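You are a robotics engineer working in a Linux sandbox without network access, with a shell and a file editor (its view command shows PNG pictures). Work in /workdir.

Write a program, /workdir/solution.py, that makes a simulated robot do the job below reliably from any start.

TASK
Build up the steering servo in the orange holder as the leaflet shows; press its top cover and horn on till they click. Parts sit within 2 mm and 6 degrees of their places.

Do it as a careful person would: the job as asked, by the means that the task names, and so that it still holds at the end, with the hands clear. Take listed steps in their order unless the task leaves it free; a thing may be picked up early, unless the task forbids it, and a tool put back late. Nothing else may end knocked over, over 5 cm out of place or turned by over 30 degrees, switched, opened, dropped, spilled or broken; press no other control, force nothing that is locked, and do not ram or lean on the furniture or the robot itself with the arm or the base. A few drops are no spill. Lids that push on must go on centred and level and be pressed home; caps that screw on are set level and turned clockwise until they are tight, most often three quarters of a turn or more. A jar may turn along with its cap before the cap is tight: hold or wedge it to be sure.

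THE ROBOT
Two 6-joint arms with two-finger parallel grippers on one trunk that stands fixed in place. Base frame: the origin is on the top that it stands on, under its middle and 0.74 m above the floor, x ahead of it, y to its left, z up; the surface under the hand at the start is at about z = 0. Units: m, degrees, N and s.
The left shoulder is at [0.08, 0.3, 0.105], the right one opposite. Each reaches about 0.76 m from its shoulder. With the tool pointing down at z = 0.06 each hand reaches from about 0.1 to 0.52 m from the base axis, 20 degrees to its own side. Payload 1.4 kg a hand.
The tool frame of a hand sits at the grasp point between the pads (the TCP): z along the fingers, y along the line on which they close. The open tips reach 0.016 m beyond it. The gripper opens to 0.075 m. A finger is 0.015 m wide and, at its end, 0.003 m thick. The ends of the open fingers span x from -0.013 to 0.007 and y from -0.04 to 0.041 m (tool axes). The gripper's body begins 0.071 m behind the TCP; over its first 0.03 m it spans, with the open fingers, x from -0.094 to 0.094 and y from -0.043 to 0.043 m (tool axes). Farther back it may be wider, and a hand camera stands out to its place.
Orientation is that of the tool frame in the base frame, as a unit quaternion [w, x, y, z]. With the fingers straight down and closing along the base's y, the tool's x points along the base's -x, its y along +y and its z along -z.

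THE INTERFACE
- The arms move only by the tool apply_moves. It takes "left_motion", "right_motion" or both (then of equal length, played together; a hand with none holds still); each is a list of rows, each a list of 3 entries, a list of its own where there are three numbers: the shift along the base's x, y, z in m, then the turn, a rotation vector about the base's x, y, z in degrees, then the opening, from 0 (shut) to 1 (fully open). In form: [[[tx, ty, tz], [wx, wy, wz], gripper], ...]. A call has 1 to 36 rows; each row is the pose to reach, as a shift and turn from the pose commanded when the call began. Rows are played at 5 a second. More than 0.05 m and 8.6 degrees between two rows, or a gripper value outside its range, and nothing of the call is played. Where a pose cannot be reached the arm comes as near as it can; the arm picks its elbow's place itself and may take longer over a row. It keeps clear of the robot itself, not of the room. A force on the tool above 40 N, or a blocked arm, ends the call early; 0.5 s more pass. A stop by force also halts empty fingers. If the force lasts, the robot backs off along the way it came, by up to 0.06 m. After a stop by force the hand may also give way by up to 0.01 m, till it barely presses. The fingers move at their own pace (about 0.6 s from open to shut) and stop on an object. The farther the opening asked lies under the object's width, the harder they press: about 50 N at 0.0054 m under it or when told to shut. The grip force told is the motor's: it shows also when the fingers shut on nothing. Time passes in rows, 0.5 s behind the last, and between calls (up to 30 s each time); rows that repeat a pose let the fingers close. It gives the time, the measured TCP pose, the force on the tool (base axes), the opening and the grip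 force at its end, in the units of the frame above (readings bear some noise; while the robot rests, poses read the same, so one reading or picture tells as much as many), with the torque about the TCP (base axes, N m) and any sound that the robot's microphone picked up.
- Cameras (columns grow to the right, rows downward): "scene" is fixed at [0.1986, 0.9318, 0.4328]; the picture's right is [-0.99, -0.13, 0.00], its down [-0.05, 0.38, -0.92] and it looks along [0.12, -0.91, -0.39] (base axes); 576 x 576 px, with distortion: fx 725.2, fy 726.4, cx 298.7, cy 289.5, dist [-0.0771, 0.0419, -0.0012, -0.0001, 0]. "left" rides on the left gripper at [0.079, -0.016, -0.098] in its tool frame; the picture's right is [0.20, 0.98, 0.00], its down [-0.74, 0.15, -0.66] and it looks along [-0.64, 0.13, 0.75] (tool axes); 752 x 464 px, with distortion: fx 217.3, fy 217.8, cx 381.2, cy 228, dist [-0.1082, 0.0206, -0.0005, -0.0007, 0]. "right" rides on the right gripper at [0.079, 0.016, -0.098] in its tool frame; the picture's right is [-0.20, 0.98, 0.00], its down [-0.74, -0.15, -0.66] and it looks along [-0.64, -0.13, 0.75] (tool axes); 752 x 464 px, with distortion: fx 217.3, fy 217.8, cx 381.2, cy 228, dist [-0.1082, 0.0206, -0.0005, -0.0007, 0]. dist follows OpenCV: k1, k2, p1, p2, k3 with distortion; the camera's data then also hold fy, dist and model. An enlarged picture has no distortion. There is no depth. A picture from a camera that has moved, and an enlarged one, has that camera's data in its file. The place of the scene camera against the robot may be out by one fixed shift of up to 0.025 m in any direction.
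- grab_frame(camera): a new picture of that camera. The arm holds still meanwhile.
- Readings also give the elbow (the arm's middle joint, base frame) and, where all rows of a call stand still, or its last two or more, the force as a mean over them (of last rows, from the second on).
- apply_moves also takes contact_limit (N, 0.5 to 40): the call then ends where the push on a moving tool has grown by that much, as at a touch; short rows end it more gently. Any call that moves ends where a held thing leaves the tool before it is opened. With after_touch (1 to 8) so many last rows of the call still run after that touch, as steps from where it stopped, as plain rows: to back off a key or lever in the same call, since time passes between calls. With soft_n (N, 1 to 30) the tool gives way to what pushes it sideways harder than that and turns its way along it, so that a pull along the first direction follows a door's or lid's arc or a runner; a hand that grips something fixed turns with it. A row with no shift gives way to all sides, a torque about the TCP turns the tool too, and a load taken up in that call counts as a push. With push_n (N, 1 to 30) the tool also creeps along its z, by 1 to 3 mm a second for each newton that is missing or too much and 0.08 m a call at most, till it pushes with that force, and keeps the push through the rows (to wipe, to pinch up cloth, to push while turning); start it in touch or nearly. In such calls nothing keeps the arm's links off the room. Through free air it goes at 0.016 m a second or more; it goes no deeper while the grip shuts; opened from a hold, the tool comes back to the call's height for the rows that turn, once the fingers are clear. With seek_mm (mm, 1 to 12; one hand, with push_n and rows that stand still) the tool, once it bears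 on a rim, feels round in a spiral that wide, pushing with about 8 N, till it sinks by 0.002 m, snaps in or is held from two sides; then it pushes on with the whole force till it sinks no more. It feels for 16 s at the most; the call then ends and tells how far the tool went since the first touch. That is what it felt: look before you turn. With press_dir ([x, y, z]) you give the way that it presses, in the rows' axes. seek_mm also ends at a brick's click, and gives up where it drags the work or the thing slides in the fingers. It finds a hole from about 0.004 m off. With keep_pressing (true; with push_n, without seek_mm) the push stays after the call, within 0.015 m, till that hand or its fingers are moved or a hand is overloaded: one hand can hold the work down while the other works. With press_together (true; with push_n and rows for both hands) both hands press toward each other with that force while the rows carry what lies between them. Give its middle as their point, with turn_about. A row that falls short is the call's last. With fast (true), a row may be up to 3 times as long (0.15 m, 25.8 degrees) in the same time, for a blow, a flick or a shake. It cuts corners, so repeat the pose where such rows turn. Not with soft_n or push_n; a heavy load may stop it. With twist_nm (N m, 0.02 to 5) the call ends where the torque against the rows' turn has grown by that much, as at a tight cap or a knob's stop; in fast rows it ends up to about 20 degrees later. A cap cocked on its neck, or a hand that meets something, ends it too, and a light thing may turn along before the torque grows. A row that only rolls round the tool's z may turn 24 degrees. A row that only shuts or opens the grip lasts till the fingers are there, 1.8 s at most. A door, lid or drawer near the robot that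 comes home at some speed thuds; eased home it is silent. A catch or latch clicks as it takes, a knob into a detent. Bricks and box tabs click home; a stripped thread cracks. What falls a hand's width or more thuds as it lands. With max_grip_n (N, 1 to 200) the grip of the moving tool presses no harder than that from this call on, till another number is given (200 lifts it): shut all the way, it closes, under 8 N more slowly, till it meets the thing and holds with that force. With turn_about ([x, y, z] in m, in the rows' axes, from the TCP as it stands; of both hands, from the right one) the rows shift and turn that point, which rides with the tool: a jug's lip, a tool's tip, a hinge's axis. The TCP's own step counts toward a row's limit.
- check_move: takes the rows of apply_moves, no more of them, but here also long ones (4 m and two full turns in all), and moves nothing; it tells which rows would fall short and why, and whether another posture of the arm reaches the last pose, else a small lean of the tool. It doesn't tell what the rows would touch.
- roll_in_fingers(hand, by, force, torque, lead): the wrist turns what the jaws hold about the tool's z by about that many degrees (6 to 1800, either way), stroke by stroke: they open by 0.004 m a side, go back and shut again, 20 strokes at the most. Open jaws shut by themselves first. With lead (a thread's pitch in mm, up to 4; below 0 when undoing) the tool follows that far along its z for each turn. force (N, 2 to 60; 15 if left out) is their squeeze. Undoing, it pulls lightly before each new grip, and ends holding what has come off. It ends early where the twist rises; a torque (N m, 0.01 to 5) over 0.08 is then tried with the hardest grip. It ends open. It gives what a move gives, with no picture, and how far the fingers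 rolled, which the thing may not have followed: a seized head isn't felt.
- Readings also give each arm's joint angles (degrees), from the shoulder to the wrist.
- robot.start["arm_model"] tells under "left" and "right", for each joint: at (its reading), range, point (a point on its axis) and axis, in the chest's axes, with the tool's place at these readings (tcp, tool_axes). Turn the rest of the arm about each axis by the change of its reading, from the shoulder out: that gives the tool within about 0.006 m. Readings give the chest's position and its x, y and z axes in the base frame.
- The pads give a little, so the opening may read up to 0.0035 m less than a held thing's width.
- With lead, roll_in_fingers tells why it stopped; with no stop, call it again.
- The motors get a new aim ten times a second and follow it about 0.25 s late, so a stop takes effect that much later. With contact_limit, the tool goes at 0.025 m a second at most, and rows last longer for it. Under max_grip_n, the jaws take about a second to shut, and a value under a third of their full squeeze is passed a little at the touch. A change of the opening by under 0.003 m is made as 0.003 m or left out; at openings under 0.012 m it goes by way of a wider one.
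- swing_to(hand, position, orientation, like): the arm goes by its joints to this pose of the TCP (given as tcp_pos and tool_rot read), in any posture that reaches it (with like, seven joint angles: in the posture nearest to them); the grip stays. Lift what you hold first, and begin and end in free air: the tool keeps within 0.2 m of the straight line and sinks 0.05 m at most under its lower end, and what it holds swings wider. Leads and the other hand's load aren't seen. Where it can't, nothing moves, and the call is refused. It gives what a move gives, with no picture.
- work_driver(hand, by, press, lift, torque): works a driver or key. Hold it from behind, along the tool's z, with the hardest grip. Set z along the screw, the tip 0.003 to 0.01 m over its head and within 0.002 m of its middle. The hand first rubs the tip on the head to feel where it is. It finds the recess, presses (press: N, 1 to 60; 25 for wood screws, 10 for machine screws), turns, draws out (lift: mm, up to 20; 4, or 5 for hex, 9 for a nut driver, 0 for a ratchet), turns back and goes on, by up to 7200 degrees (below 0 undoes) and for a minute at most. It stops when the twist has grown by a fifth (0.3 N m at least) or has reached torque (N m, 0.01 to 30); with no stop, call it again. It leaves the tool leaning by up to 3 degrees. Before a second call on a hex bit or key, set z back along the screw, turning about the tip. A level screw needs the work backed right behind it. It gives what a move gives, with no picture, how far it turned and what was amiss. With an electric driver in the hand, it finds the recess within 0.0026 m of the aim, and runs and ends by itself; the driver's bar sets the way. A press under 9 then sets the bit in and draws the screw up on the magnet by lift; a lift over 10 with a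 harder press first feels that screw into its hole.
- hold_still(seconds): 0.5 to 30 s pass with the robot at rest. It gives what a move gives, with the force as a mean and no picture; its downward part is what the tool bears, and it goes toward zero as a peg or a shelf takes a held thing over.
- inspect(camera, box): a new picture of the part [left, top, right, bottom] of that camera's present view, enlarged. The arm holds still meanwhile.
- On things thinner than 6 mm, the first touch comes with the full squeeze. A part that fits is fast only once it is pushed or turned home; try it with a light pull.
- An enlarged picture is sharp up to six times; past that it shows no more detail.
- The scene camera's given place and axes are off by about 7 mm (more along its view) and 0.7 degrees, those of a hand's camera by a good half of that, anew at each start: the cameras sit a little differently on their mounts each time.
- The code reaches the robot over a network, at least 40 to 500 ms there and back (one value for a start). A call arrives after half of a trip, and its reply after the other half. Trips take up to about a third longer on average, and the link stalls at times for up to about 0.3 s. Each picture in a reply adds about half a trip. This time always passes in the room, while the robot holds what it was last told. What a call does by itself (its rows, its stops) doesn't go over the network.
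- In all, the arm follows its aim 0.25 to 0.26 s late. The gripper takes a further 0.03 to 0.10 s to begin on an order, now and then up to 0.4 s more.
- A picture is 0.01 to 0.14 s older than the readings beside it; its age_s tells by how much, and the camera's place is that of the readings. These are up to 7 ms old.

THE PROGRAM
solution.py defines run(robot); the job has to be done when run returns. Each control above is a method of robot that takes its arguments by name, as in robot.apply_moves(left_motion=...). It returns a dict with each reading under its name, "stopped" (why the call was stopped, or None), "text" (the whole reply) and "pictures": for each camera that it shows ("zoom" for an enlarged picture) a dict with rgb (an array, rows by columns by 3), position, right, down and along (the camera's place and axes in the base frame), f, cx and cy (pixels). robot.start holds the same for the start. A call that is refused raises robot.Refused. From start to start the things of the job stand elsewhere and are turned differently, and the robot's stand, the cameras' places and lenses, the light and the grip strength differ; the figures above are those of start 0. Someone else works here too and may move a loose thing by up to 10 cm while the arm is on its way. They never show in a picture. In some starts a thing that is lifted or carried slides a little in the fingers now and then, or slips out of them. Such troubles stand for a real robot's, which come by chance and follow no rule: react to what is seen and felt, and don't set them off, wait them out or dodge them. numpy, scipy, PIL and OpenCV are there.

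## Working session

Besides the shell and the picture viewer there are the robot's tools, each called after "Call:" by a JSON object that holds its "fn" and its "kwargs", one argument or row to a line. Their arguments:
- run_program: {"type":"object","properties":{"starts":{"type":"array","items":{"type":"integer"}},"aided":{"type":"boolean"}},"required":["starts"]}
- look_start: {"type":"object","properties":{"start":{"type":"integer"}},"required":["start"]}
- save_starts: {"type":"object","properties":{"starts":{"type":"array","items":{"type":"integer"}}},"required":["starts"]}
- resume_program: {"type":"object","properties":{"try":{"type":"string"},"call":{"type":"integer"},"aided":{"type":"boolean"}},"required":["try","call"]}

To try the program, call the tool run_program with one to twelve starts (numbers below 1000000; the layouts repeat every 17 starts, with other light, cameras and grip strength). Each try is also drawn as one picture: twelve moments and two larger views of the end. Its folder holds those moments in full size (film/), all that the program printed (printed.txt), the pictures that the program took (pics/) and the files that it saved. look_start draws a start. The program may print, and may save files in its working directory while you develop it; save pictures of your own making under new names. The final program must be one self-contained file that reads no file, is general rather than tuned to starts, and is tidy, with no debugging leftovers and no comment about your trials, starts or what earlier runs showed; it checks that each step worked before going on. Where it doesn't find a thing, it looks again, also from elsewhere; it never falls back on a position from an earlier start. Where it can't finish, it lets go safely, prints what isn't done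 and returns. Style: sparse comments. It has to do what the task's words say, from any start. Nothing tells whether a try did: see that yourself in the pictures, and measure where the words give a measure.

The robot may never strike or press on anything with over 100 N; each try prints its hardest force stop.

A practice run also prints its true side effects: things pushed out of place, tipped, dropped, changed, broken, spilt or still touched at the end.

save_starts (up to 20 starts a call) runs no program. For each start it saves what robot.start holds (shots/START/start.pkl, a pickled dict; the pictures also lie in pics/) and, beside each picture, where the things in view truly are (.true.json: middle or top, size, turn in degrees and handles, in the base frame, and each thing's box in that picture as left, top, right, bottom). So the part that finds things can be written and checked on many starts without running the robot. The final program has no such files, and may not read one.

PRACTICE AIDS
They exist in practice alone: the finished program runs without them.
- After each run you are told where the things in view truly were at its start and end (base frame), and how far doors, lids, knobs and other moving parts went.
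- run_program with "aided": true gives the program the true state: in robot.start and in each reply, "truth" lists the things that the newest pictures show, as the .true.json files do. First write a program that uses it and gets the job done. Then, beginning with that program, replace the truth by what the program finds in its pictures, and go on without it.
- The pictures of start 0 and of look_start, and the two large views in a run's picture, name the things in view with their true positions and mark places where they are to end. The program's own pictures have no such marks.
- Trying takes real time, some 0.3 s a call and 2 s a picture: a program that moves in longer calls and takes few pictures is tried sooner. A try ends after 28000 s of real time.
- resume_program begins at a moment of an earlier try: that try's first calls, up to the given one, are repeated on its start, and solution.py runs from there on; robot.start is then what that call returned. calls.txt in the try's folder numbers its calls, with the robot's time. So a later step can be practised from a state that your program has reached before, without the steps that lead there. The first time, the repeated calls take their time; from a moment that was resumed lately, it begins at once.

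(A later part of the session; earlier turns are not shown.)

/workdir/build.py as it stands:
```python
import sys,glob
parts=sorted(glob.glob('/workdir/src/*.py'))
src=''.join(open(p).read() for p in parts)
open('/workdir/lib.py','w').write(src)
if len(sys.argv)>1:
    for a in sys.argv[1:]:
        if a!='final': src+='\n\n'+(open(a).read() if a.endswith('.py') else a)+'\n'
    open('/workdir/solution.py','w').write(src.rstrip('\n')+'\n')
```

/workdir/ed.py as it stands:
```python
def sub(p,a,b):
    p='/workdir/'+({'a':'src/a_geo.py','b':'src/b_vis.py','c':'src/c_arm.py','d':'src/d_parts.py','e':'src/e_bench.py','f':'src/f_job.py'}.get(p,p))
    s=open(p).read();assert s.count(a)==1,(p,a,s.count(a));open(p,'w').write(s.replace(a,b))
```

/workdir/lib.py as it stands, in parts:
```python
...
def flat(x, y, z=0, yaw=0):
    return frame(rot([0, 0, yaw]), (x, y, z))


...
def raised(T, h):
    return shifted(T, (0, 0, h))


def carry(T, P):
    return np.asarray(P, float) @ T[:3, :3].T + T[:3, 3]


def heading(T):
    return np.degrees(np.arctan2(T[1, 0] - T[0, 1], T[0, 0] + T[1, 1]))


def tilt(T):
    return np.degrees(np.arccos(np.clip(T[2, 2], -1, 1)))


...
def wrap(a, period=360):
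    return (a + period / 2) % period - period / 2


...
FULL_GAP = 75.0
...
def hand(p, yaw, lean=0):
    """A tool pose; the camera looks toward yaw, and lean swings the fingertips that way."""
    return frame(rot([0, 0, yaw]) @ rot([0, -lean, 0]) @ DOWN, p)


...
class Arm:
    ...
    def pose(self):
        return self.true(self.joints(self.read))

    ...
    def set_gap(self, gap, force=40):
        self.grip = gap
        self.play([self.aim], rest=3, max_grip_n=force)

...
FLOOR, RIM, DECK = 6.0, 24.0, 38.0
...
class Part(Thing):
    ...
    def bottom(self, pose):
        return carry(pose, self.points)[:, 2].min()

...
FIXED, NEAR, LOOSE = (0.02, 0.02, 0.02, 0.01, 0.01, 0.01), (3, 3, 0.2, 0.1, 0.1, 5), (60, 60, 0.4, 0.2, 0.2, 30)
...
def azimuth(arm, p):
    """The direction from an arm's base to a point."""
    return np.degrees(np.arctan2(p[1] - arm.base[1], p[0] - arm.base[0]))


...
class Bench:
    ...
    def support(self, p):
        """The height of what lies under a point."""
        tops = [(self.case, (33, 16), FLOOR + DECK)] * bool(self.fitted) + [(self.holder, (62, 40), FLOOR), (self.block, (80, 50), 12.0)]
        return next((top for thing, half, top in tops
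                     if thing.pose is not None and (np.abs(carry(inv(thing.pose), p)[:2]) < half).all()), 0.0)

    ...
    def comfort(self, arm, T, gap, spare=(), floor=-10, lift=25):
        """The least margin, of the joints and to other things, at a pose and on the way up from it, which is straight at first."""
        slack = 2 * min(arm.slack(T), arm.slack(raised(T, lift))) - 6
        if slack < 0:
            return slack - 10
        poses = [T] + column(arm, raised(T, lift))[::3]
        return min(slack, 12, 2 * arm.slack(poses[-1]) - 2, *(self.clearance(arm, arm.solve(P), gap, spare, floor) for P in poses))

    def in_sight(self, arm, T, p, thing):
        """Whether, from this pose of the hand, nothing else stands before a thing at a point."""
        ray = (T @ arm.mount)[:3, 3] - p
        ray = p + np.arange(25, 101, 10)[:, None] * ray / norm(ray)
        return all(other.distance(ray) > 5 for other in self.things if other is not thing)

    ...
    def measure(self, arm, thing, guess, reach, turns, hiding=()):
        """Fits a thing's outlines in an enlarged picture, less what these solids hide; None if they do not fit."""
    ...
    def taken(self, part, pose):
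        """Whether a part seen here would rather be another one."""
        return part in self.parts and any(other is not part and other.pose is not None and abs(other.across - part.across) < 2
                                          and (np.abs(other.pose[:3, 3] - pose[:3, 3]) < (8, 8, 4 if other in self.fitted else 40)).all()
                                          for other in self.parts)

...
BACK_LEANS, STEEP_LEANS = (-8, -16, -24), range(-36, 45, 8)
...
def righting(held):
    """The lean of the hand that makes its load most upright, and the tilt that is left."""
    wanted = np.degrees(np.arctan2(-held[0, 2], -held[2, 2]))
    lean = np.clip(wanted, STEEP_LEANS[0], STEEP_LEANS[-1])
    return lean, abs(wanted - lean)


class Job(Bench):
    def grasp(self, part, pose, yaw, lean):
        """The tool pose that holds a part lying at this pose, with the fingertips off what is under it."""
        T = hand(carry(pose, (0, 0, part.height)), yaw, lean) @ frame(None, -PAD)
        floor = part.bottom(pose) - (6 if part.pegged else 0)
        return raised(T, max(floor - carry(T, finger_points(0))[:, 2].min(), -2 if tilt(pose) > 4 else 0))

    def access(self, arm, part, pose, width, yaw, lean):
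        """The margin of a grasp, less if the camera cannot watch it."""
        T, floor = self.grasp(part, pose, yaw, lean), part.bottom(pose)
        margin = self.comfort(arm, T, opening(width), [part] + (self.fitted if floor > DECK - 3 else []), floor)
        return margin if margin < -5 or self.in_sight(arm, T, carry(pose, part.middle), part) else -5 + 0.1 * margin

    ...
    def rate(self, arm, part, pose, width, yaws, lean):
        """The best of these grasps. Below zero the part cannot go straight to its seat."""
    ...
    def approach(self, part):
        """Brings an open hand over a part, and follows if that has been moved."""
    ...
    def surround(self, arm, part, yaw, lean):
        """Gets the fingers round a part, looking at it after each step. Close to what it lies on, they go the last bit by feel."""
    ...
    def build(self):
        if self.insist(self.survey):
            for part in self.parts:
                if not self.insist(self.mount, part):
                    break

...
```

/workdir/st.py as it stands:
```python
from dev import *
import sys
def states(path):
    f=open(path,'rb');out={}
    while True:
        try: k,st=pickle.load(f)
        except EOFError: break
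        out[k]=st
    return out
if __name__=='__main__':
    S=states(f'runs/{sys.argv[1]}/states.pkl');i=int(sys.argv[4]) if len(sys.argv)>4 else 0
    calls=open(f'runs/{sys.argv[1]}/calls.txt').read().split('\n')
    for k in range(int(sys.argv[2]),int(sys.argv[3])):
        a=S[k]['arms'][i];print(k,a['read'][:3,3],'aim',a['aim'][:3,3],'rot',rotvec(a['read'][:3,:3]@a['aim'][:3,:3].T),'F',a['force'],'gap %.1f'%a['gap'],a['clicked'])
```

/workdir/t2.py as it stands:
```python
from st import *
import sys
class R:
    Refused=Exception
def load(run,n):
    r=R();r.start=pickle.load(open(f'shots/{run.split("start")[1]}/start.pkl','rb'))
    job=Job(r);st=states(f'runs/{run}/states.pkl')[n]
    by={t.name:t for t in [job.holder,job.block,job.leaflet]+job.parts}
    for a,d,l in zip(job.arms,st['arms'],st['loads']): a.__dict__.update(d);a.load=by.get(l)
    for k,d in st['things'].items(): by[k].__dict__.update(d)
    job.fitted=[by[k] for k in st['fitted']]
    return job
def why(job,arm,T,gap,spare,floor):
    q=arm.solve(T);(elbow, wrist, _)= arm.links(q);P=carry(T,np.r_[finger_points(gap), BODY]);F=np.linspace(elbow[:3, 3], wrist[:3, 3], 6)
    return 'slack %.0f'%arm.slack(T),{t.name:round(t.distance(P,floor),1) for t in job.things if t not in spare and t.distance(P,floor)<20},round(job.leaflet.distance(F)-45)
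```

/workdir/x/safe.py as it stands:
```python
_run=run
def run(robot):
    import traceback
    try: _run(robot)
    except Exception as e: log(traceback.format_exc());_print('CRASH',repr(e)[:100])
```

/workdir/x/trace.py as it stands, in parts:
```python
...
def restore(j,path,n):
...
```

View /workdir/pics/a.png

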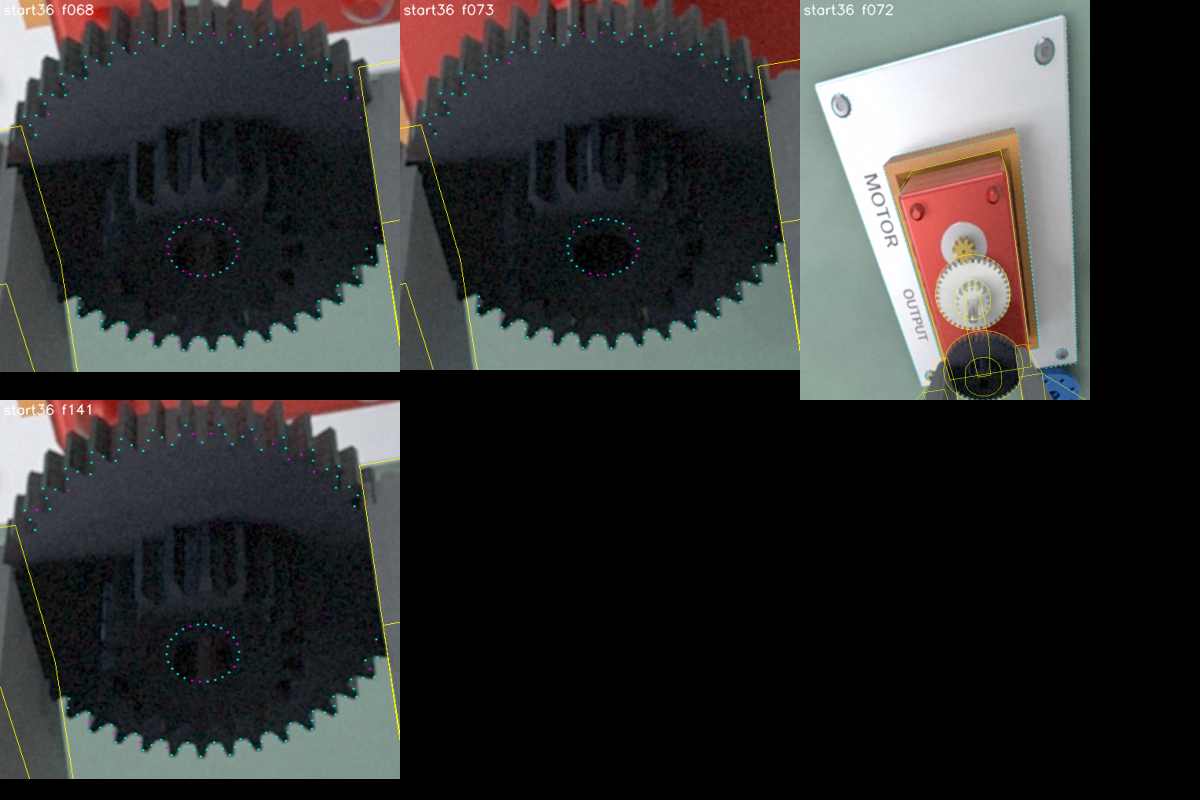

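```bash
cd /workdir && sed -n '393,$p' runs/034_start36/log.txt | grep "==\|##\|>> call\|set down\|took\|TRUTH\|examined\|combing" | cut -c1-230 | awk 'NR<=42'; echo ...; sed -n '/black gear slipped/,$p' runs/034_start36/log.txt | grep "TRUTH\|examined\|combing" | head -12 | cut -c1-200
```

```text
== plan brass gear (280.0,-30.0,0.0 yaw 93.5 tilt 0.0) 29.6 right [23.   50.81 16.  ] call 480
    set down
== plan brass gear (280.0,-30.0,0.0 yaw 93.5 tilt 0.0) 29.6 right [23.   50.81 16.  ] call 502
    took [ 4.26  0.   16.71] gap 22.0 call 521
    >> call 626 ['right hand out of reach, approached as far as the arm can: row 1 (row 1: joint 6 at its end (1 is at the shoulder); short by 0.007 m and 1.0 degrees)'] [0.3065, -0.1729, 0.0694] 0.03
## the right arm cannot get there
== plan brass gear (290.4,-177.0,48.5 yaw -34.2 tilt 0.0) 33.4 right [23.   28.08  0.  ] call 627
== plan brass gear (287.5,-162.9,48.5 yaw -37.8 tilt 0.0) 28.0 left [ 23.   -63.82  32.  ] call 629
## the brass gear is not where it was
    combing [ 287.46 -162.92    0.  ] call 635
    examined [ 314.62 -192.52    5.2 ] -> [ 306.76 -187.16   28.44] q 0.56 m 18 (311.3,-187.5,28.4 yaw -94.7 tilt 89.5)
    TRUTH [([0.305, -0.154, 0.048], 0), ([0.234, 0.018, 0.017], 0), ([0.306, -0.183, 0.056], 54)]
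    combing [ 287.46 -162.92    0.  ] call 659
    examined [224.99  13.42  17.91] -> [225.03  14.5   15.98] q 0.78 m 81 (225.0,14.5,11.4 yaw 0.8 tilt 0.2)
    TRUTH [([0.305, -0.154, 0.048], 0), ([0.234, 0.018, 0.017], 0), ([0.306, -0.183, 0.056], 54)]
== plan brass gear (225.0,14.5,12.0 yaw 0.8 tilt 0.0) 24.2 right [ 23.  -42.7   0. ] call 700
    took [ 1.1  -0.   16.93] gap 22.0 call 713
== plan black gear (225.3,46.9,20.0 yaw -127.4 tilt 0.0) 33.0 right [ 23.   109.51   0.  ] call 753
## the black gear is not where it was
    combing [223.15  49.76   0.  ] call 762
    TRUTH [([0.305, -0.154, 0.048], 0), ([0.306, -0.17, 0.053], 0), ([0.305, -0.276, 0.007], 137)]
    combing [223.15  49.76   0.  ] call 781
    examined [ 269.27 -138.98   44.09] -> [ 286.91 -140.61   50.56] q 0.34 m 15 (288.7,-140.3,45.8 yaw -79.5 tilt 20.8)
    examined [188.44 -44.33  -3.74] -> [177.19 -56.04  13.91] q 0.20 m 7 (181.5,-58.6,13.8 yaw -120.9 tilt 88.3)
    examined [248.62  25.98   6.33] -> [258.18  36.71  -0.16] q 0.34 m 8 (254.2,39.3,-1.9 yaw 57.8 tilt 69.9)
    TRUTH [([0.305, -0.154, 0.048], 0), ([0.306, -0.17, 0.053], 0), ([0.305, -0.276, 0.007], 137)]
    combing [223.15  49.76   0.  ] call 860
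    examined [ 312.71 -218.32   19.72] -> [ 313.76 -235.31   16.25] q 0.35 m 12 (314.8,-236.7,11.5 yaw -140.6 tilt 20.2)
    examined [ 304.65 -155.92   58.5 ] -> [ 293.63 -153.85   59.45] q 0.39 m 15 (291.3,-151.1,55.9 yaw 40.0 tilt 44.9)
    examined [195.88 109.19   3.87] -> [193.46 109.8   14.02] q 0.28 m 10 (196.6,113.7,14.1 yaw -38.9 tilt 91.2)
    TRUTH [([0.305, -0.154, 0.048], 0), ([0.306, -0.17, 0.053], 0), ([0.305, -0.276, 0.007], 137)]
## cannot find the black gear
    combing [223.15  49.76   0.  ] call 968
    examined [221.31  92.53   6.99] -> [212.08 100.82   7.58] q 0.28 m 9 (209.1,97.1,9.3 yaw 142.0 tilt 109.5)
    TRUTH [([0.305, -0.154, 0.048], 0), ([0.306, -0.17, 0.053], 0), ([0.305, -0.276, 0.007], 137)]
    combing [223.15  49.76   0.  ] call 996
    examined [ 270.91 -152.16   40.37] -> [ 271.48 -166.51   45.95] q 0.44 m 19 (275.7,-164.3,44.3 yaw -61.5 tilt 71.2)
    examined [191.29 -50.36  -4.66] -> [177.45 -56.74  14.19] q 0.27 m 9 (180.8,-60.5,14.1 yaw -138.5 tilt 89.5)
    examined [114.64  -8.51  19.06] -> [121.57  -3.14  17.03] q 0.18 m 6 (123.2,1.3,15.4 yaw -19.9 tilt 70.7)
    TRUTH [([0.305, -0.154, 0.048], 0), ([0.306, -0.17, 0.053], 0), ([0.305, -0.276, 0.007], 137)]
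    combing [223.15  49.76   0.  ] call 1074
    examined [ 304.14 -155.92   58.91] -> [ 292.62 -150.65   53.45] q 0.41 m 18 (297.4,-150.0,51.9 yaw -82.0 tilt 72.4)
...
    combing [ 228.55 -246.27    0.  ] call 1866
    examined [ 271.78 -184.84   39.68] -> [ 282.31 -170.86   39.34] q 0.45 m 16 (277.6,-171.7,37.6 yaw 99.8 tilt 69.4)
    examined [ 233.52 -317.89   10.27] -> [ 226.96 -310.49   28.61] q 0.66 m 17 (225.7,-312.0,33.2 yaw 139.6 tilt 156.9)
    examined [ 313.92 -241.35    6.37] -> [ 314.81 -240.89    8.59] q 0.50 m 24 (313.3,-240.6,13.4 yaw 79.4 tilt 162.2)
    TRUTH [([0.305, -0.154, 0.048], 0), ([0.306, -0.17, 0.053], 0), ([-0.056, -0.793, 0.005], 0)]
    combing [ 228.55 -246.27    0.  ] call 1909
    examined [ 487.47 -325.37   11.55] -> [ 497.52 -320.16    7.43] q 0.35 m 10 (492.5,-320.8,7.0 yaw 97.9 tilt 85.6)
    examined [ 471.09 -291.14   13.06] -> [ 479.8  -293.69   21.55] q 0.33 m 11 (483.1,-293.1,25.3 yaw -79.5 tilt 138.1)
    examined [ 488.64 -272.62    4.63] -> [ 489.63 -263.64   18.93] q 0.34 m 12 (486.0,-264.4,15.5 yaw 100.6 tilt 47.2)
    TRUTH [([0.305, -0.154, 0.048], 0), ([0.306, -0.17, 0.053], 0), ([-0.056, -0.793, 0.005], 0)]
    combing [ 228.55 -246.27    0.  ] call 1967
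    examined [447.99 -89.13  10.99] -> [ 475.23 -100.37  -16.47] q 0.49 m 12 (470.8,-100.9,-18.9 yaw 98.5 tilt 61.3)
```

```bash
cd /workdir && cp -r src src_v4 && python3 - <<'E'
from ed import sub
sub('e',"""        fit = self.measure(arm, thing, guess, reach, turns, hiding)
        if fit:
""","""        fit = self.measure(arm, thing, guess, reach, turns, hiding)
        if fit and self.taken(thing, arm.camera @ fit.T):
            return None
        if fit:
""")
sub('e',"""            if doubt is FIXED:
                guess = flat(*guess[:3, 3], heading(thing.pose))
""","""            if doubt is FIXED:
                guess = flat(*guess[:3, 3], heading(thing.pose))
            elif thing in self.parts:
                guess = raised(guess, self.support(guess[:3, 3]))
""")
sub('d',"if np.hypot(x, y) > 0.2 else None","if np.hypot(x, y) > (0.2 if self.boxy else 0.8) else None")
sub('f',"""def righting(held):
    \"\"\"The lean of the hand that makes its load most upright, and the tilt that is left.\"\"\"
    wanted = np.degrees(np.arctan2(-held[0, 2], -held[2, 2]))
    lean = np.clip(wanted, STEEP_LEANS[0], STEEP_LEANS[-1])
    return lean, abs(wanted - lean)
""","""def righting(held, rest=0):
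    \"\"\"The lean of the hand that brings the tilt of its load nearest to rest, and the tilt that it then has.\"\"\"
    leans = range(STEEP_LEANS[0], STEEP_LEANS[-1] + 1, 2)
    return min(((lean, tilt(hand((0, 0, 0), 0, lean) @ held)) for lean in leans), key=lambda o: abs(o[1] - rest))
""")
sub('f',"""            rating = 4 * min(take, 3) - 100 - 0.5 * righting(held)[1] - 0.05 * abs(lean - righting(held)[0]) - 0.02 * abs(lean)
""","""            last_lean, left = righting(held)
            rating = 4 * min(take, 3) - 100 - 0.5 * left - 0.05 * abs(lean - last_lean) - 0.02 * abs(lean)
""")
sub('f',"""            for yaws in [azimuth(arm, pose[:3, 3]) + np.arange(-105, 106, 15)] if square is None else [[square], [square + 180]]:
                grasps.append(self.rate(arm, part, pose, width, yaws, lean))
""","""            yaws = azimuth(arm, pose[:3, 3]) + np.arange(-105, 106, 15) if square is None else (square, square + 180)
            for choice in [yaws] if square is None and tilt(pose) <= 4 else zip(yaws):
                grasps.append(self.rate(arm, part, pose, width, choice, lean))
""")
sub('f',"""        part, lean = arm.load, righting(arm.load.held)[0]
        things =""","""        part = arm.load
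        lean, left = righting(part.held)
        if left > 85 and part.period < 45:
            lean = righting(part.held, GEAR_PROPPED)[0]
        things =""")
sub('f',"TRIES = 12\n","GEAR_PROPPED = 136  # the tilt of a gear that rests on its rim and its hub, halfway from upside down\nTRIES = 12\n")
E
python3 build.py && grep -n "righting" lib.py && cat x/exp.py && cat reach.py | head -40
```

```text
1250:def righting(held, rest=0):
1292:            last_lean, left = righting(held)
1480:        lean, left = righting(part.held)
1482:            lean = righting(part.held, GEAR_PROPPED)[0]
def run(robot):
    st=pickle.load(open('/workdir/shots/35/start.pkl','rb'));robot.start=st
    job=Job(robot);restore(job,'/workdir/runs/033_start35/states.pkl',NN)
    job.prepare(job.arms[1]);_print(job.arms[1].error)
    job.insist(job.mount,job.parts[7])
from t2 import *
import time
L={}
for d in sorted(glob.glob('runs/02[3-8]_start*')+glob.glob('runs/033_start*')):
    try: l=[x for x in open(d+'/log.txt') if x.startswith('== survey')][0]
    except Exception: continue
    L[int(d.split('start')[1])%17]={n.strip():flat(float(x),float(y),0,float(a)) for n,x,y,a in re.findall(r'([a-z ]+) \(([-\d.]+),([-\d.]+),[-\d.]+ yaw ([-\d.]+)',l[10:])}
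def layout(k):
    r=R();r.start=pickle.load(open('shots/0/start.pkl','rb'));job=Job(r)
    for t in [job.holder,job.block,job.leaflet]+job.parts:
        if t.name in L[k]: t.pose=L[k][t.name]
    for p in job.parts:
        if p.pegged: p.pose=job.home(p)
    return job
def fit_up_to(job,i):
    for p in job.parts[:i]: p.pose=job.seat(p);job.fitted.append(p)
if __name__=='__main__':
    print(sorted(L));rng=np.random.default_rng(int(sys.argv[1]));tot=collections.Counter()
    for k in sorted(L):
        for i in (0,6,8):
            job=layout(k);fit_up_to(job,i);part=job.parts[i];home=part.pose
            t=time.time();g=job.plan(part,home);out=[f'{g.rating:.0f}/{g.lean} {time.time()-t:.1f}s |']
            n=0
            while n<5:
                a=rng.uniform(0,360);T=shifted(home,rot([0,0,a])@[rng.uniform(60,100),0,0])@flat(0,0,0,rng.uniform(-15,15))
                P=carry(T,part.points)
                if min(o.distance(np.r_[P,T[None,:3,3]]) for o in job.things if o is not part)<8: continue
                n+=1;part.pose=T;g=job.plan(part,T);tier='ok' if g.rating>0 else 'regrasp' if g.rating>-150 else 'tight' if g.rating>-390 else 'OUT';tot[tier]+=1
                out.append(f'{g.rating:.0f}' if g.rating>-150 else f'{g.rating:.0f}@{T[0,3]:.0f},{T[1,3]:.0f},{heading(T):.0f}')
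            print(k,part.name,*out,flush=True)
    print(tot)
```

```bash
cd /workdir && cat > mkexp.py <<'E'
import sys,subprocess
run,n,body=sys.argv[1],int(sys.argv[2]),sys.argv[3]
s=int(run.split('start')[1])
open('x/exp.py','w').write(f'''def run(robot):
    st=pickle.load(open('/workdir/shots/{s}/start.pkl','rb'));robot.start=st
    job=Job(robot);restore(job,'/workdir/runs/{run}/states.pkl',{n})
    {body}
''')
subprocess.run('python3 build.py x/trace.py x/exp.py x/safe.py',shell=True)
E
python3 mkexp.py 034_start39 252 "job.insist(job.mount,job.parts[1]);job.leave()"; grep -n "== plan black\|black gear slipped" runs/034_start42/log.txt | cut -c1-150; sed -n 250,254p runs/034_start39/calls.txt | cut -c1-150
```

```text
117:== plan black gear (369.5,374.9,20.0 yaw -115.1 tilt 0.0) 34.4 left [23.   13.63  0.  ] call 173
124:## the black gear slipped out of the fingers
141:== plan black gear (374.7,279.3,10.1 yaw 179.4 tilt 179.9) -149.2 left [23.   86.25 36.  ] call 218
164:== plan black gear (293.0,5.8,10.1 yaw 54.5 tilt 179.8) -142.9 left [23.   23.38 44.  ] call 283
184:== plan black gear (294.9,5.5,10.1 yaw 44.7 tilt 179.9) -143.9 right [23.   52.46 44.  ] call 347
207:== plan black gear (272.7,11.7,10.1 yaw 98.8 tilt 179.8) -146.1 left [  23.   -143.58  -28.  ] call 410
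232:== plan black gear (286.4,7.1,10.1 yaw 21.3 tilt 179.9) -146.1 left [ 23.   22.7 -28. ] call 473
256:== plan black gear (293.0,7.6,10.1 yaw 52.4 tilt 179.8) -147.2 right [ 23.   -52.12 -28.  ] call 537
280:== plan black gear (274.4,10.0,10.1 yaw 56.0 tilt 179.8) -148.9 left [23.   21.48 44.  ] call 599
301:== plan black gear (296.2,0.3,11.7 yaw -134.1 tilt 135.4) -124.0 left [ 23.  -47.1  36. ] call 662
320:== plan black gear (269.9,-5.2,0.0 yaw -0.5 tilt 0.0) 34.2 left [ 23.   -10.49   0.  ] call 720
250 361.0 s inspect
251 361.4 s inspect
252 361.8 s inspect
253 367.9 s apply_moves
254 368.1 s inspect
```

Call:
{"fn": "resume_program", "kwargs": {
  "try": "034_start39",
  "call": 252,
  "aided": true
}}

```text
start 39: the program ran to its end; ended at 852 s after 465 calls; force stops 0; side effects: none; picture: runs/035_start39/film.png
truly, at the start (base frame, m): servo case middle [0.271, 0.162, 0.03], turned -113.0 degrees; servo gear middle [0.487, 0.25, 0.024], turned -132.0 degrees; servo gear middle [0.557, 0.327, 0.025], turned -132.0 degrees; servo gear middle [0.595, 0.292, 0.025], turned -132.0 degrees; output gear middle [0.522, 0.289, 0.034], turned -132.0 degrees; ball bearing middle [0.56, 0.254, 0.023], turned -132.0 degrees; dust seal middle [0.525, 0.215, 0.022], turned -132.0 degrees; servo top cover middle [0.171, -0.094, 0.015], turned 84.0 degrees; servo horn middle [0.275, 0.046, 0.006], turned 101.0 degrees; notebook middle [0.262, -0.368, 0.007], turned -143.0 degrees; peg block middle [0.541, 0.271, 0.013], turned -132.0 degrees; leaflet middle [0.465, -0.055, 0.133], turned -132.0 degrees
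truly, at the end (base frame, m): servo case middle [0.389, 0.17, 0.036], turned -135.0 degrees; servo gear middle [0.457, 0.214, 0.011], turned -118.0 degrees; servo gear middle [0.557, 0.327, 0.025], turned -132.0 degrees; servo gear middle [0.596, 0.292, 0.025], turned -132.0 degrees; output gear middle [0.522, 0.289, 0.034], turned -132.0 degrees; ball bearing middle [0.561, 0.254, 0.023], turned -132.0 degrees; dust seal middle [0.526, 0.215, 0.022], turned -132.0 degrees; servo top cover middle [0.171, -0.094, 0.015], turned 84.0 degrees; servo horn middle [0.275, 0.046, 0.006], turned 101.0 degrees; notebook middle [0.262, -0.368, 0.007], turned -143.0 degrees; peg block middle [0.542, 0.271, 0.013], turned -132.0 degrees; leaflet middle [0.464, -0.054, 0.133], turned -132.0 degrees
the fingers missed the white gear
cannot get the fingers round the white gear
cannot get the fingers round the white gear
cannot get the fingers round the white gear
cannot get the fingers round the white gear
cannot get the fingers round the white gear
cannot get the fingers round the white gear
cannot get the fingers round the white gear
cannot get the fingers round the white gear
cannot get the fingers round the white gear
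cannot get the fingers round the white gear
cannot get the fingers round the white gear
```

```bash
cd /workdir && grep "==\|##\|examined\|track\|comb " runs/035_start39/log.txt | head -30 | cut -c1-170;  grep "==" runs/035_start39/log.txt | cut -c1-150; python3 st.py 035_start39 5 20
```

```text
== plan white gear (460.9,207.5,10.8 yaw -120.1 tilt 140.4) -145.9 left [  22. -118.   20.] call 0
  l track ok (461.3,207.9,11.0 yaw -119.7 tilt 140.9) f003 q=0.84 n=83 [bore:0.75 disc:1.00 face:0.56]
  l track ok (460.5,208.4,10.8 yaw -119.1 tilt 141.6) f004 q=0.86 n=72 [bore:1.00 disc:0.88 face:0.68 hub:0.40]
  l track ok (460.2,208.3,10.7 yaw -119.3 tilt 142.1) f005 q=0.85 n=71 [bore:1.00 disc:0.71 face:0.90 hub:1.00]
  l track ok (460.0,207.9,10.9 yaw -119.3 tilt 142.2) f006 q=0.84 n=69 [bore:1.00 disc:0.69 face:0.90 hub:1.00]
## the fingers missed the white gear
    examined [465.67 205.83   8.62] -> [458.93 207.95  11.35] q 0.77 m 48 (462.9,205.8,11.4 yaw -118.1 tilt 90.5)
    comb True (462.9,205.8,12.1 yaw -118.1 tilt 90.5)
== plan white gear (462.9,205.8,12.1 yaw -118.1 tilt 90.5) -123.3 left [ 22.   -28.26  44.  ] call 43
  l track ok (462.3,206.1,12.3 yaw -118.0 tilt 90.1) f018 q=0.68 n=86 [bore:0.83 disc:0.85 face:0.15 hub:0.63]
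  l track ok (462.0,206.1,12.1 yaw -117.8 tilt 91.5) f019 q=0.73 n=81 [bore:1.00 disc:0.77 face:0.41 hub:0.60]
  l track ok (461.6,206.2,12.1 yaw -118.2 tilt 91.9) f020 q=0.75 n=85 [bore:1.00 disc:0.69 face:0.70 hub:0.52]
  l track ok (461.1,206.1,11.9 yaw -118.3 tilt 92.5) f021 q=0.74 n=87 [bore:0.75 disc:0.82 face:0.65 hub:0.57]
## cannot get the fingers round the white gear
    examined [459.43 208.04   9.77] -> [458.9  208.07  11.16] q 0.79 m 45 (462.9,206.0,11.2 yaw -118.3 tilt 90.3)
    comb True (462.9,206.0,12.1 yaw -118.3 tilt 90.3)
== plan white gear (462.9,206.0,12.1 yaw -118.3 tilt 90.3) -126.1 left [ 22.   -28.09  28.  ] call 84
  l track ok (462.3,206.1,12.0 yaw -118.4 tilt 90.5) f033 q=0.75 n=80 [bore:0.75 disc:0.93 face:0.37 hub:0.69]
  l track ok (461.9,206.4,11.8 yaw -118.1 tilt 91.2) f034 q=0.71 n=73 [bore:0.67 disc:0.93 face:0.36 hub:0.50]
  l track ok (461.8,206.4,11.6 yaw -117.7 tilt 91.8) f035 q=0.75 n=80 [bore:0.67 disc:1.00 face:0.45 hub:0.48]
  l track ok (461.7,206.5,11.5 yaw -117.6 tilt 92.1) f036 q=0.74 n=78 [bore:0.75 disc:0.93 face:0.47 hub:0.43]
## cannot get the fingers round the white gear
    examined [459.32 207.91  11.11] -> [458.81 208.1   11.1 ] q 0.77 m 45 (462.8,206.0,11.1 yaw -118.4 tilt 90.4)
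    comb True (462.8,206.0,12.1 yaw -118.4 tilt 90.4)
== plan white gear (462.8,206.0,12.1 yaw -118.4 tilt 90.4) -129.5 left [ 22.   -28.06  44.  ] call 125
  l track ok (462.1,206.1,12.0 yaw -118.3 tilt 90.1) f048 q=0.66 n=83 [bore:0.83 disc:0.82 face:0.15 hub:0.60]
  l track ok (461.6,205.5,11.7 yaw -118.3 tilt 91.3) f049 q=0.78 n=86 [bore:1.00 disc:0.91 face:0.36 hub:0.60]
  l track ok (461.3,206.3,11.8 yaw -118.8 tilt 91.8) f050 q=0.69 n=78 [bore:0.83 disc:0.73 face:0.56 hub:0.48]
  l track ok (460.9,205.8,11.6 yaw -118.8 tilt 92.3) f051 q=0.79 n=91 [bore:0.92 disc:0.80 face:0.69 hub:0.65]
## cannot get the fingers round the white gear
== plan white gear (460.9,207.5,10.8 yaw -120.1 tilt 140.4) -145.9 left [  22. -118.   20.] call 0
== plan white gear (462.9,205.8,12.1 yaw -118.1 tilt 90.5) -123.3 left [ 22.   -28.26  44.  ] call 43
== plan white gear (462.9,206.0,12.1 yaw -118.3 tilt 90.3) -126.1 left [ 22.   -28.09  28.  ] call 84
== plan white gear (462.8,206.0,12.1 yaw -118.4 tilt 90.4) -129.5 left [ 22.   -28.06  44.  ] call 125
== plan white gear (462.8,206.1,12.1 yaw -118.6 tilt 90.5) -131.9 left [ 22.   -28.25  28.  ] call 166
== plan white gear (462.7,206.0,12.1 yaw -118.3 tilt 90.5) -133.5 left [ 22.   -28.11  12.  ] call 207
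== plan white gear (462.7,206.0,12.1 yaw -118.2 tilt 90.4) -135.6 left [ 22.   -28.07  44.  ] call 248
== plan white gear (462.8,206.0,12.1 yaw -117.9 tilt 90.5) -137.5 left [ 22.   -28.09  28.  ] call 289
== plan white gear (463.0,205.8,12.1 yaw -117.8 tilt 90.3) -140.3 left [ 22.   -28.08  12.  ] call 330
== plan white gear (462.9,205.9,12.1 yaw -118.4 tilt 90.3) -139.5 left [ 22.  -28.2  -4. ] call 371
== plan white gear (462.9,205.9,12.1 yaw -118.0 tilt 90.5) -141.1 left [ 22.   -28.22  44.  ] call 412
== plan white gear (462.9,206.1,12.1 yaw -117.9 tilt 90.3) -143.5 left [ 22.   -28.07  28.  ] call 453
5 [461.9 215.   55.5] aim [461.95 216.54  52.88] rot [-0.1  -0.24  0.13] F [-0.1 -0.7 -0.9] gap 36.1 False
6 [461.9 215.   55.5] aim [461.95 216.54  52.88] rot [-0.1  -0.24  0.13] F [-0.1 -0.7 -0.9] gap 36.1 False
7 [461.3 218.8  22.8] aim [461.2  218.95  18.65] rot [-0.21 -0.34 -0.  ] F [-2.   0.5  0.2] gap 36.1 False
8 [461.3 218.8  22.8] aim [461.2  218.95  18.65] rot [-0.21 -0.34 -0.  ] F [-2.   0.5  0.2] gap 36.1 False
9 [460.7 217.5  18.1] aim [460.8  217.47  14.43] rot [-0.2  -0.33 -0.01] F [0.1 1.3 0.9] gap 36.1 False
10 [460.7 217.5  18.1] aim [460.8  217.47  14.43] rot [-0.2  -0.33 -0.01] F [0.1 1.3 0.9] gap 36.1 False
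11 [460.1 217.9  17.2] aim [460.8  217.47  14.43] rot [-0.    0.07  0.18] F [0.08 0.23 0.26] gap 8.5 False
12 [460.2 218.   17.3] aim [460.8  217.47  14.43] rot [-0.    0.07  0.18] F [-0.9   0.4  -0.02] gap 35.5 False
13 [460.  217.3 132.3] aim [460.44 217.53 133.5 ] rot [0.18 0.15 0.07] F [-0.2 -0.1  0.6] gap 35.5 False
14 [459.3 213.5 136.3] aim [460.15 214.   134.32] rot [ 0.24 -0.02 -0.03] F [0.4 1.  0.7] gap 74.5 False
15 [459.3 213.5 136.3] aim [460.15 214.   134.32] rot [ 0.24 -0.02 -0.03] F [0.4 1.  0.7] gap 74.5 False
16 [459.3 213.5 136.3] aim [460.15 214.   134.32] rot [ 0.24 -0.02 -0.03] F [0.4 1.  0.7] gap 74.5 False
17 [459.3 213.5 136.3] aim [460.15 214.   134.32] rot [ 0.24 -0.02 -0.03] F [0.4 1.  0.7] gap 74.5 False
18 [459.3 213.5 136.3] aim [460.15 214.   134.32] rot [ 0.24 -0.02 -0.03] F [0.4 1.  0.7] gap 74.5 False
19 [459.3 213.5 136.3] aim [460.15 214.   134.32] rot [ 0.24 -0.02 -0.03] F [0.4 1.  0.7] gap 74.5 False
```

```bash
cd /workdir && python3 - <<'E'
from ed import sub
sub('f',"""Grasp = collections.namedtuple('Grasp', 'rating arm width yaw lean')


def opening(width):
    return min(width + 14, FULL_GAP)

""","""Grasp = collections.namedtuple('Grasp', 'rating arm width gap yaw lean')

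""")
sub('f',"""        \"\"\"The margin of a grasp, less if the camera cannot watch it.\"\"\"
        T, floor = self.grasp(part, pose, yaw, lean), part.bottom(pose)
        margin = self.comfort(arm, T, opening(width), [part] + (self.fitted if floor > DECK - 3 else []), floor)
        return margin if margin < -5 or self.in_sight(arm, T, carry(pose, part.middle), part) else -5 + 0.1 * margin
""","""        \"\"\"The margin of a grasp, less if the camera cannot watch it, and the fingers' gap, which is narrow in a tight place.\"\"\"
        T, floor, gap = self.grasp(part, pose, yaw, lean), part.bottom(pose), min(width + 14, FULL_GAP)
        spare = [part] + (self.fitted if floor > DECK - 3 else [])
        margin = self.comfort(arm, T, gap, spare, floor)
        if -10 < margin < -1:
            margin, gap = max((margin, gap), (min(self.comfort(arm, T, width + 5, spare, floor) - 1, -1), width + 5))
        return margin if margin < -5 or self.in_sight(arm, T, carry(pose, part.middle), part) else -5 + 0.1 * margin, gap
""")
sub('f',"""        take, yaw = max((self.access(arm, part, pose, width, a, lean) - 0.005 * abs(wrap(a - ahead)), a) for a in yaws)
        held =""","""        options = [(*self.access(arm, part, pose, width, a, lean), a) for a in yaws]
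        take, gap, yaw = max((margin - 0.005 * abs(wrap(a - ahead)), gap, a) for margin, gap, a in options)
        held =""")
sub('f',"arm, width, yaw, lean)\n\n    def plan","arm, width, gap, yaw, lean)\n\n    def plan")
sub('f',"rating, arm, part.width, yaw, lean = grasp = self.plan","rating, arm, part.width, gap, yaw, lean = grasp = self.plan")
sub('f',"arm.grip, before, base = opening(part.width), part.pose,","arm.grip, before, base = gap, part.pose,")
sub('f',"""        part.tried.append(grasp)
        return arm, yaw, lean
""","""        part.tried.append(grasp)
        return grasp
""")
sub('f',"""        arm, yaw, lean = self.approach(part)
        self.surround(arm, part, yaw, lean)
        arm.set_gap(0, 2 if part.give and not part.pegged else part.force)
        if abs(arm.gap + 1 + part.give / 2 - part.width) > (3 if part.tumbled else 1.6) + part.give / 2:
            arm.set_gap(opening(part.width))
""","""        _, arm, _, gap, yaw, lean = self.approach(part)
        self.surround(arm, part, yaw, lean)
        arm.set_gap(0, 2 if part.give and not part.pegged else part.force)
        if part.tumbled and arm.gap > 4 + part.give:
            part.width = min(arm.gap + 1, part.width + 3)
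        if not -1.6 - part.give < arm.gap + 1 - part.width < 1.6:
            arm.set_gap(gap)
""")
E
grep -n "opening(" src/*.py; python3 mkexp.py 034_start39 252 "job.insist(job.mount,job.parts[1]);job.leave()"
```

```text
(no output)
```

Call:
{"fn": "resume_program", "kwargs": {
  "try": "034_start39",
  "call": 252,
  "aided": true
}}

```text
start 39: the program ran to its end; ended at 636 s after 208 calls; force stops 0; side effects: none; picture: runs/036_start39/film.png
truly, at the start (base frame, m): servo case middle [0.271, 0.162, 0.03], turned -113.0 degrees; servo gear middle [0.487, 0.25, 0.024], turned -132.0 degrees; servo gear middle [0.557, 0.327, 0.025], turned -132.0 degrees; servo gear middle [0.595, 0.292, 0.025], turned -132.0 degrees; output gear middle [0.522, 0.289, 0.034], turned -132.0 degrees; ball bearing middle [0.56, 0.254, 0.023], turned -132.0 degrees; dust seal middle [0.525, 0.215, 0.022], turned -132.0 degrees; servo top cover middle [0.171, -0.094, 0.015], turned 84.0 degrees; servo horn middle [0.275, 0.046, 0.006], turned 101.0 degrees; notebook middle [0.262, -0.368, 0.007], turned -143.0 degrees; peg block middle [0.541, 0.271, 0.013], turned -132.0 degrees; leaflet middle [0.465, -0.055, 0.133], turned -132.0 degrees
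truly, at the end (base frame, m): servo case middle [0.388, 0.17, 0.036], turned -135.0 degrees; servo gear middle [0.389, 0.17, 0.048], turned -172.0 degrees; servo gear middle [0.557, 0.327, 0.025], turned -132.0 degrees; servo gear middle [0.595, 0.292, 0.025], turned -132.0 degrees; output gear middle [0.522, 0.289, 0.034], turned -132.0 degrees; ball bearing middle [0.561, 0.254, 0.023], turned -132.0 degrees; dust seal middle [0.526, 0.215, 0.022], turned -132.0 degrees; servo top cover middle [0.171, -0.094, 0.015], turned 84.0 degrees; servo horn middle [0.275, 0.046, 0.006], turned 101.0 degrees; notebook middle [0.262, -0.368, 0.007], turned -143.0 degrees; peg block middle [0.541, 0.271, 0.013], turned -132.0 degrees; leaflet middle [0.464, -0.054, 0.133], turned -132.0 degrees
cannot get the fingers round the white gear
```

```bash
cd /workdir && grep "==\|##\|examined" runs/036_start39/log.txt | cut -c1-150; python3 mkexp.py 034_start42 218 "job.insist(job.mount,job.parts[3]);job.leave()"
```

```text
== plan white gear (460.9,207.5,10.8 yaw -120.1 tilt 140.4) -143.2 left [ 22.  27. -28.  36.] call 0
## cannot get the fingers round the white gear
    examined [457.42 209.2    9.47] -> [458.69 209.22   6.63] q 0.80 m 62 (461.0,207.6,10.1 yaw -129.9 tilt 140.8)
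== plan white gear (461.0,207.6,10.7 yaw -129.9 tilt 140.8) -146.8 left [  22.     36.   -117.99   20.  ] call 41
    examined [196.89  25.76  10.79] -> [197.5   26.1   10.64] q 0.88 m 57 (199.7,30.0,10.6 yaw -30.1 tilt 89.8)
== plan white gear (199.7,30.0,12.1 yaw -30.1 tilt 89.8) -102.2 right [22.   36.   60.43 36.  ] call 99
    examined [193.7   29.92   2.4 ] -> [193.91  30.34   3.83] q 0.65 m 58 (193.9,30.3,-0.7 yaw 0.6 tilt 0.0)
== plan white gear (193.9,30.3,0.0 yaw 0.6 tilt 0.0) 34.4 left [ 22.    36.   -63.58   0.  ] call 162
```

Call:
{"fn": "resume_program", "kwargs": {
  "try": "034_start42",
  "call": 218,
  "aided": true
}}

```text
start 42: the program ran to its end; ended at 673 s after 156 calls; force stops 0; side effects: none; picture: runs/037_start42/film.png
truly, at the start (base frame, m): servo case middle [0.208, -0.164, 0.03], turned -57.0 degrees; servo gear middle [0.29, 0.295, 0.024], turned -116.0 degrees; servo gear middle [0.335, 0.389, 0.025], turned -116.0 degrees; servo gear middle [0.382, 0.366, 0.025], turned -116.0 degrees; output gear middle [0.312, 0.342, 0.034], turned -116.0 degrees; ball bearing middle [0.359, 0.319, 0.023], turned -116.0 degrees; dust seal middle [0.336, 0.272, 0.022], turned -116.0 degrees; servo top cover middle [0.199, 0.052, 0.015], turned -50.0 degrees; servo horn middle [0.122, -0.047, 0.006], turned -65.0 degrees; peg block middle [0.336, 0.33, 0.013], turned -116.0 degrees; leaflet middle [0.548, 0.182, 0.133], turned -95.0 degrees; notebook middle [0.595, -0.325, 0.007], turned -98.0 degrees; parts bin middle [0.605, 0.615, 0.063], turned -86.0 degrees
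truly, at the end (base frame, m): servo case middle [0.305, 0.145, 0.036], turned -90.0 degrees; servo gear middle [0.305, 0.146, 0.048], turned 156.0 degrees; servo gear middle [0.305, 0.129, 0.053], turned 102.0 degrees; servo gear middle [0.305, 0.146, 0.058], turned -162.0 degrees; output gear middle [0.312, 0.342, 0.034], turned -116.0 degrees; ball bearing middle [0.359, 0.319, 0.023], turned -116.0 degrees; dust seal middle [0.336, 0.272, 0.022], turned -116.0 degrees; servo top cover middle [0.199, 0.052, 0.015], turned -50.0 degrees; servo horn middle [0.122, -0.047, 0.006], turned -65.0 degrees; peg block middle [0.336, 0.33, 0.013], turned -116.0 degrees; leaflet middle [0.548, 0.182, 0.133], turned -95.0 degrees; notebook middle [0.595, -0.325, 0.007], turned -98.0 degrees
```

```bash
cd /workdir && grep "==\|##\|examined" runs/037_start42/log.txt | cut -c1-150; python3 build.py x/trace.py x/safe.py
```

```text
== plan black gear (374.7,279.3,10.1 yaw 179.4 tilt 179.9) -149.2 left [23.   37.   86.25 36.  ] call 0
    examined [282.52  -2.6    9.43] -> [283.17  -1.93   7.17] q 0.80 m 65 (286.2,-3.7,10.8 yaw -119.6 tilt 136.3)
== plan black gear (286.2,-3.7,11.6 yaw -119.6 tilt 136.3) -124.5 left [23.   37.   -8.32 44.  ] call 61
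    examined [273.29  -0.37   5.83] -> [273.5   -0.17   5.34] q 0.74 m 77 (273.5,-0.2,0.3 yaw -0.5 tilt 0.1)
== plan black gear (273.5,-0.2,0.0 yaw -0.5 tilt 0.0) 34.2 left [ 23.    37.   -84.58   0.  ] call 121
```

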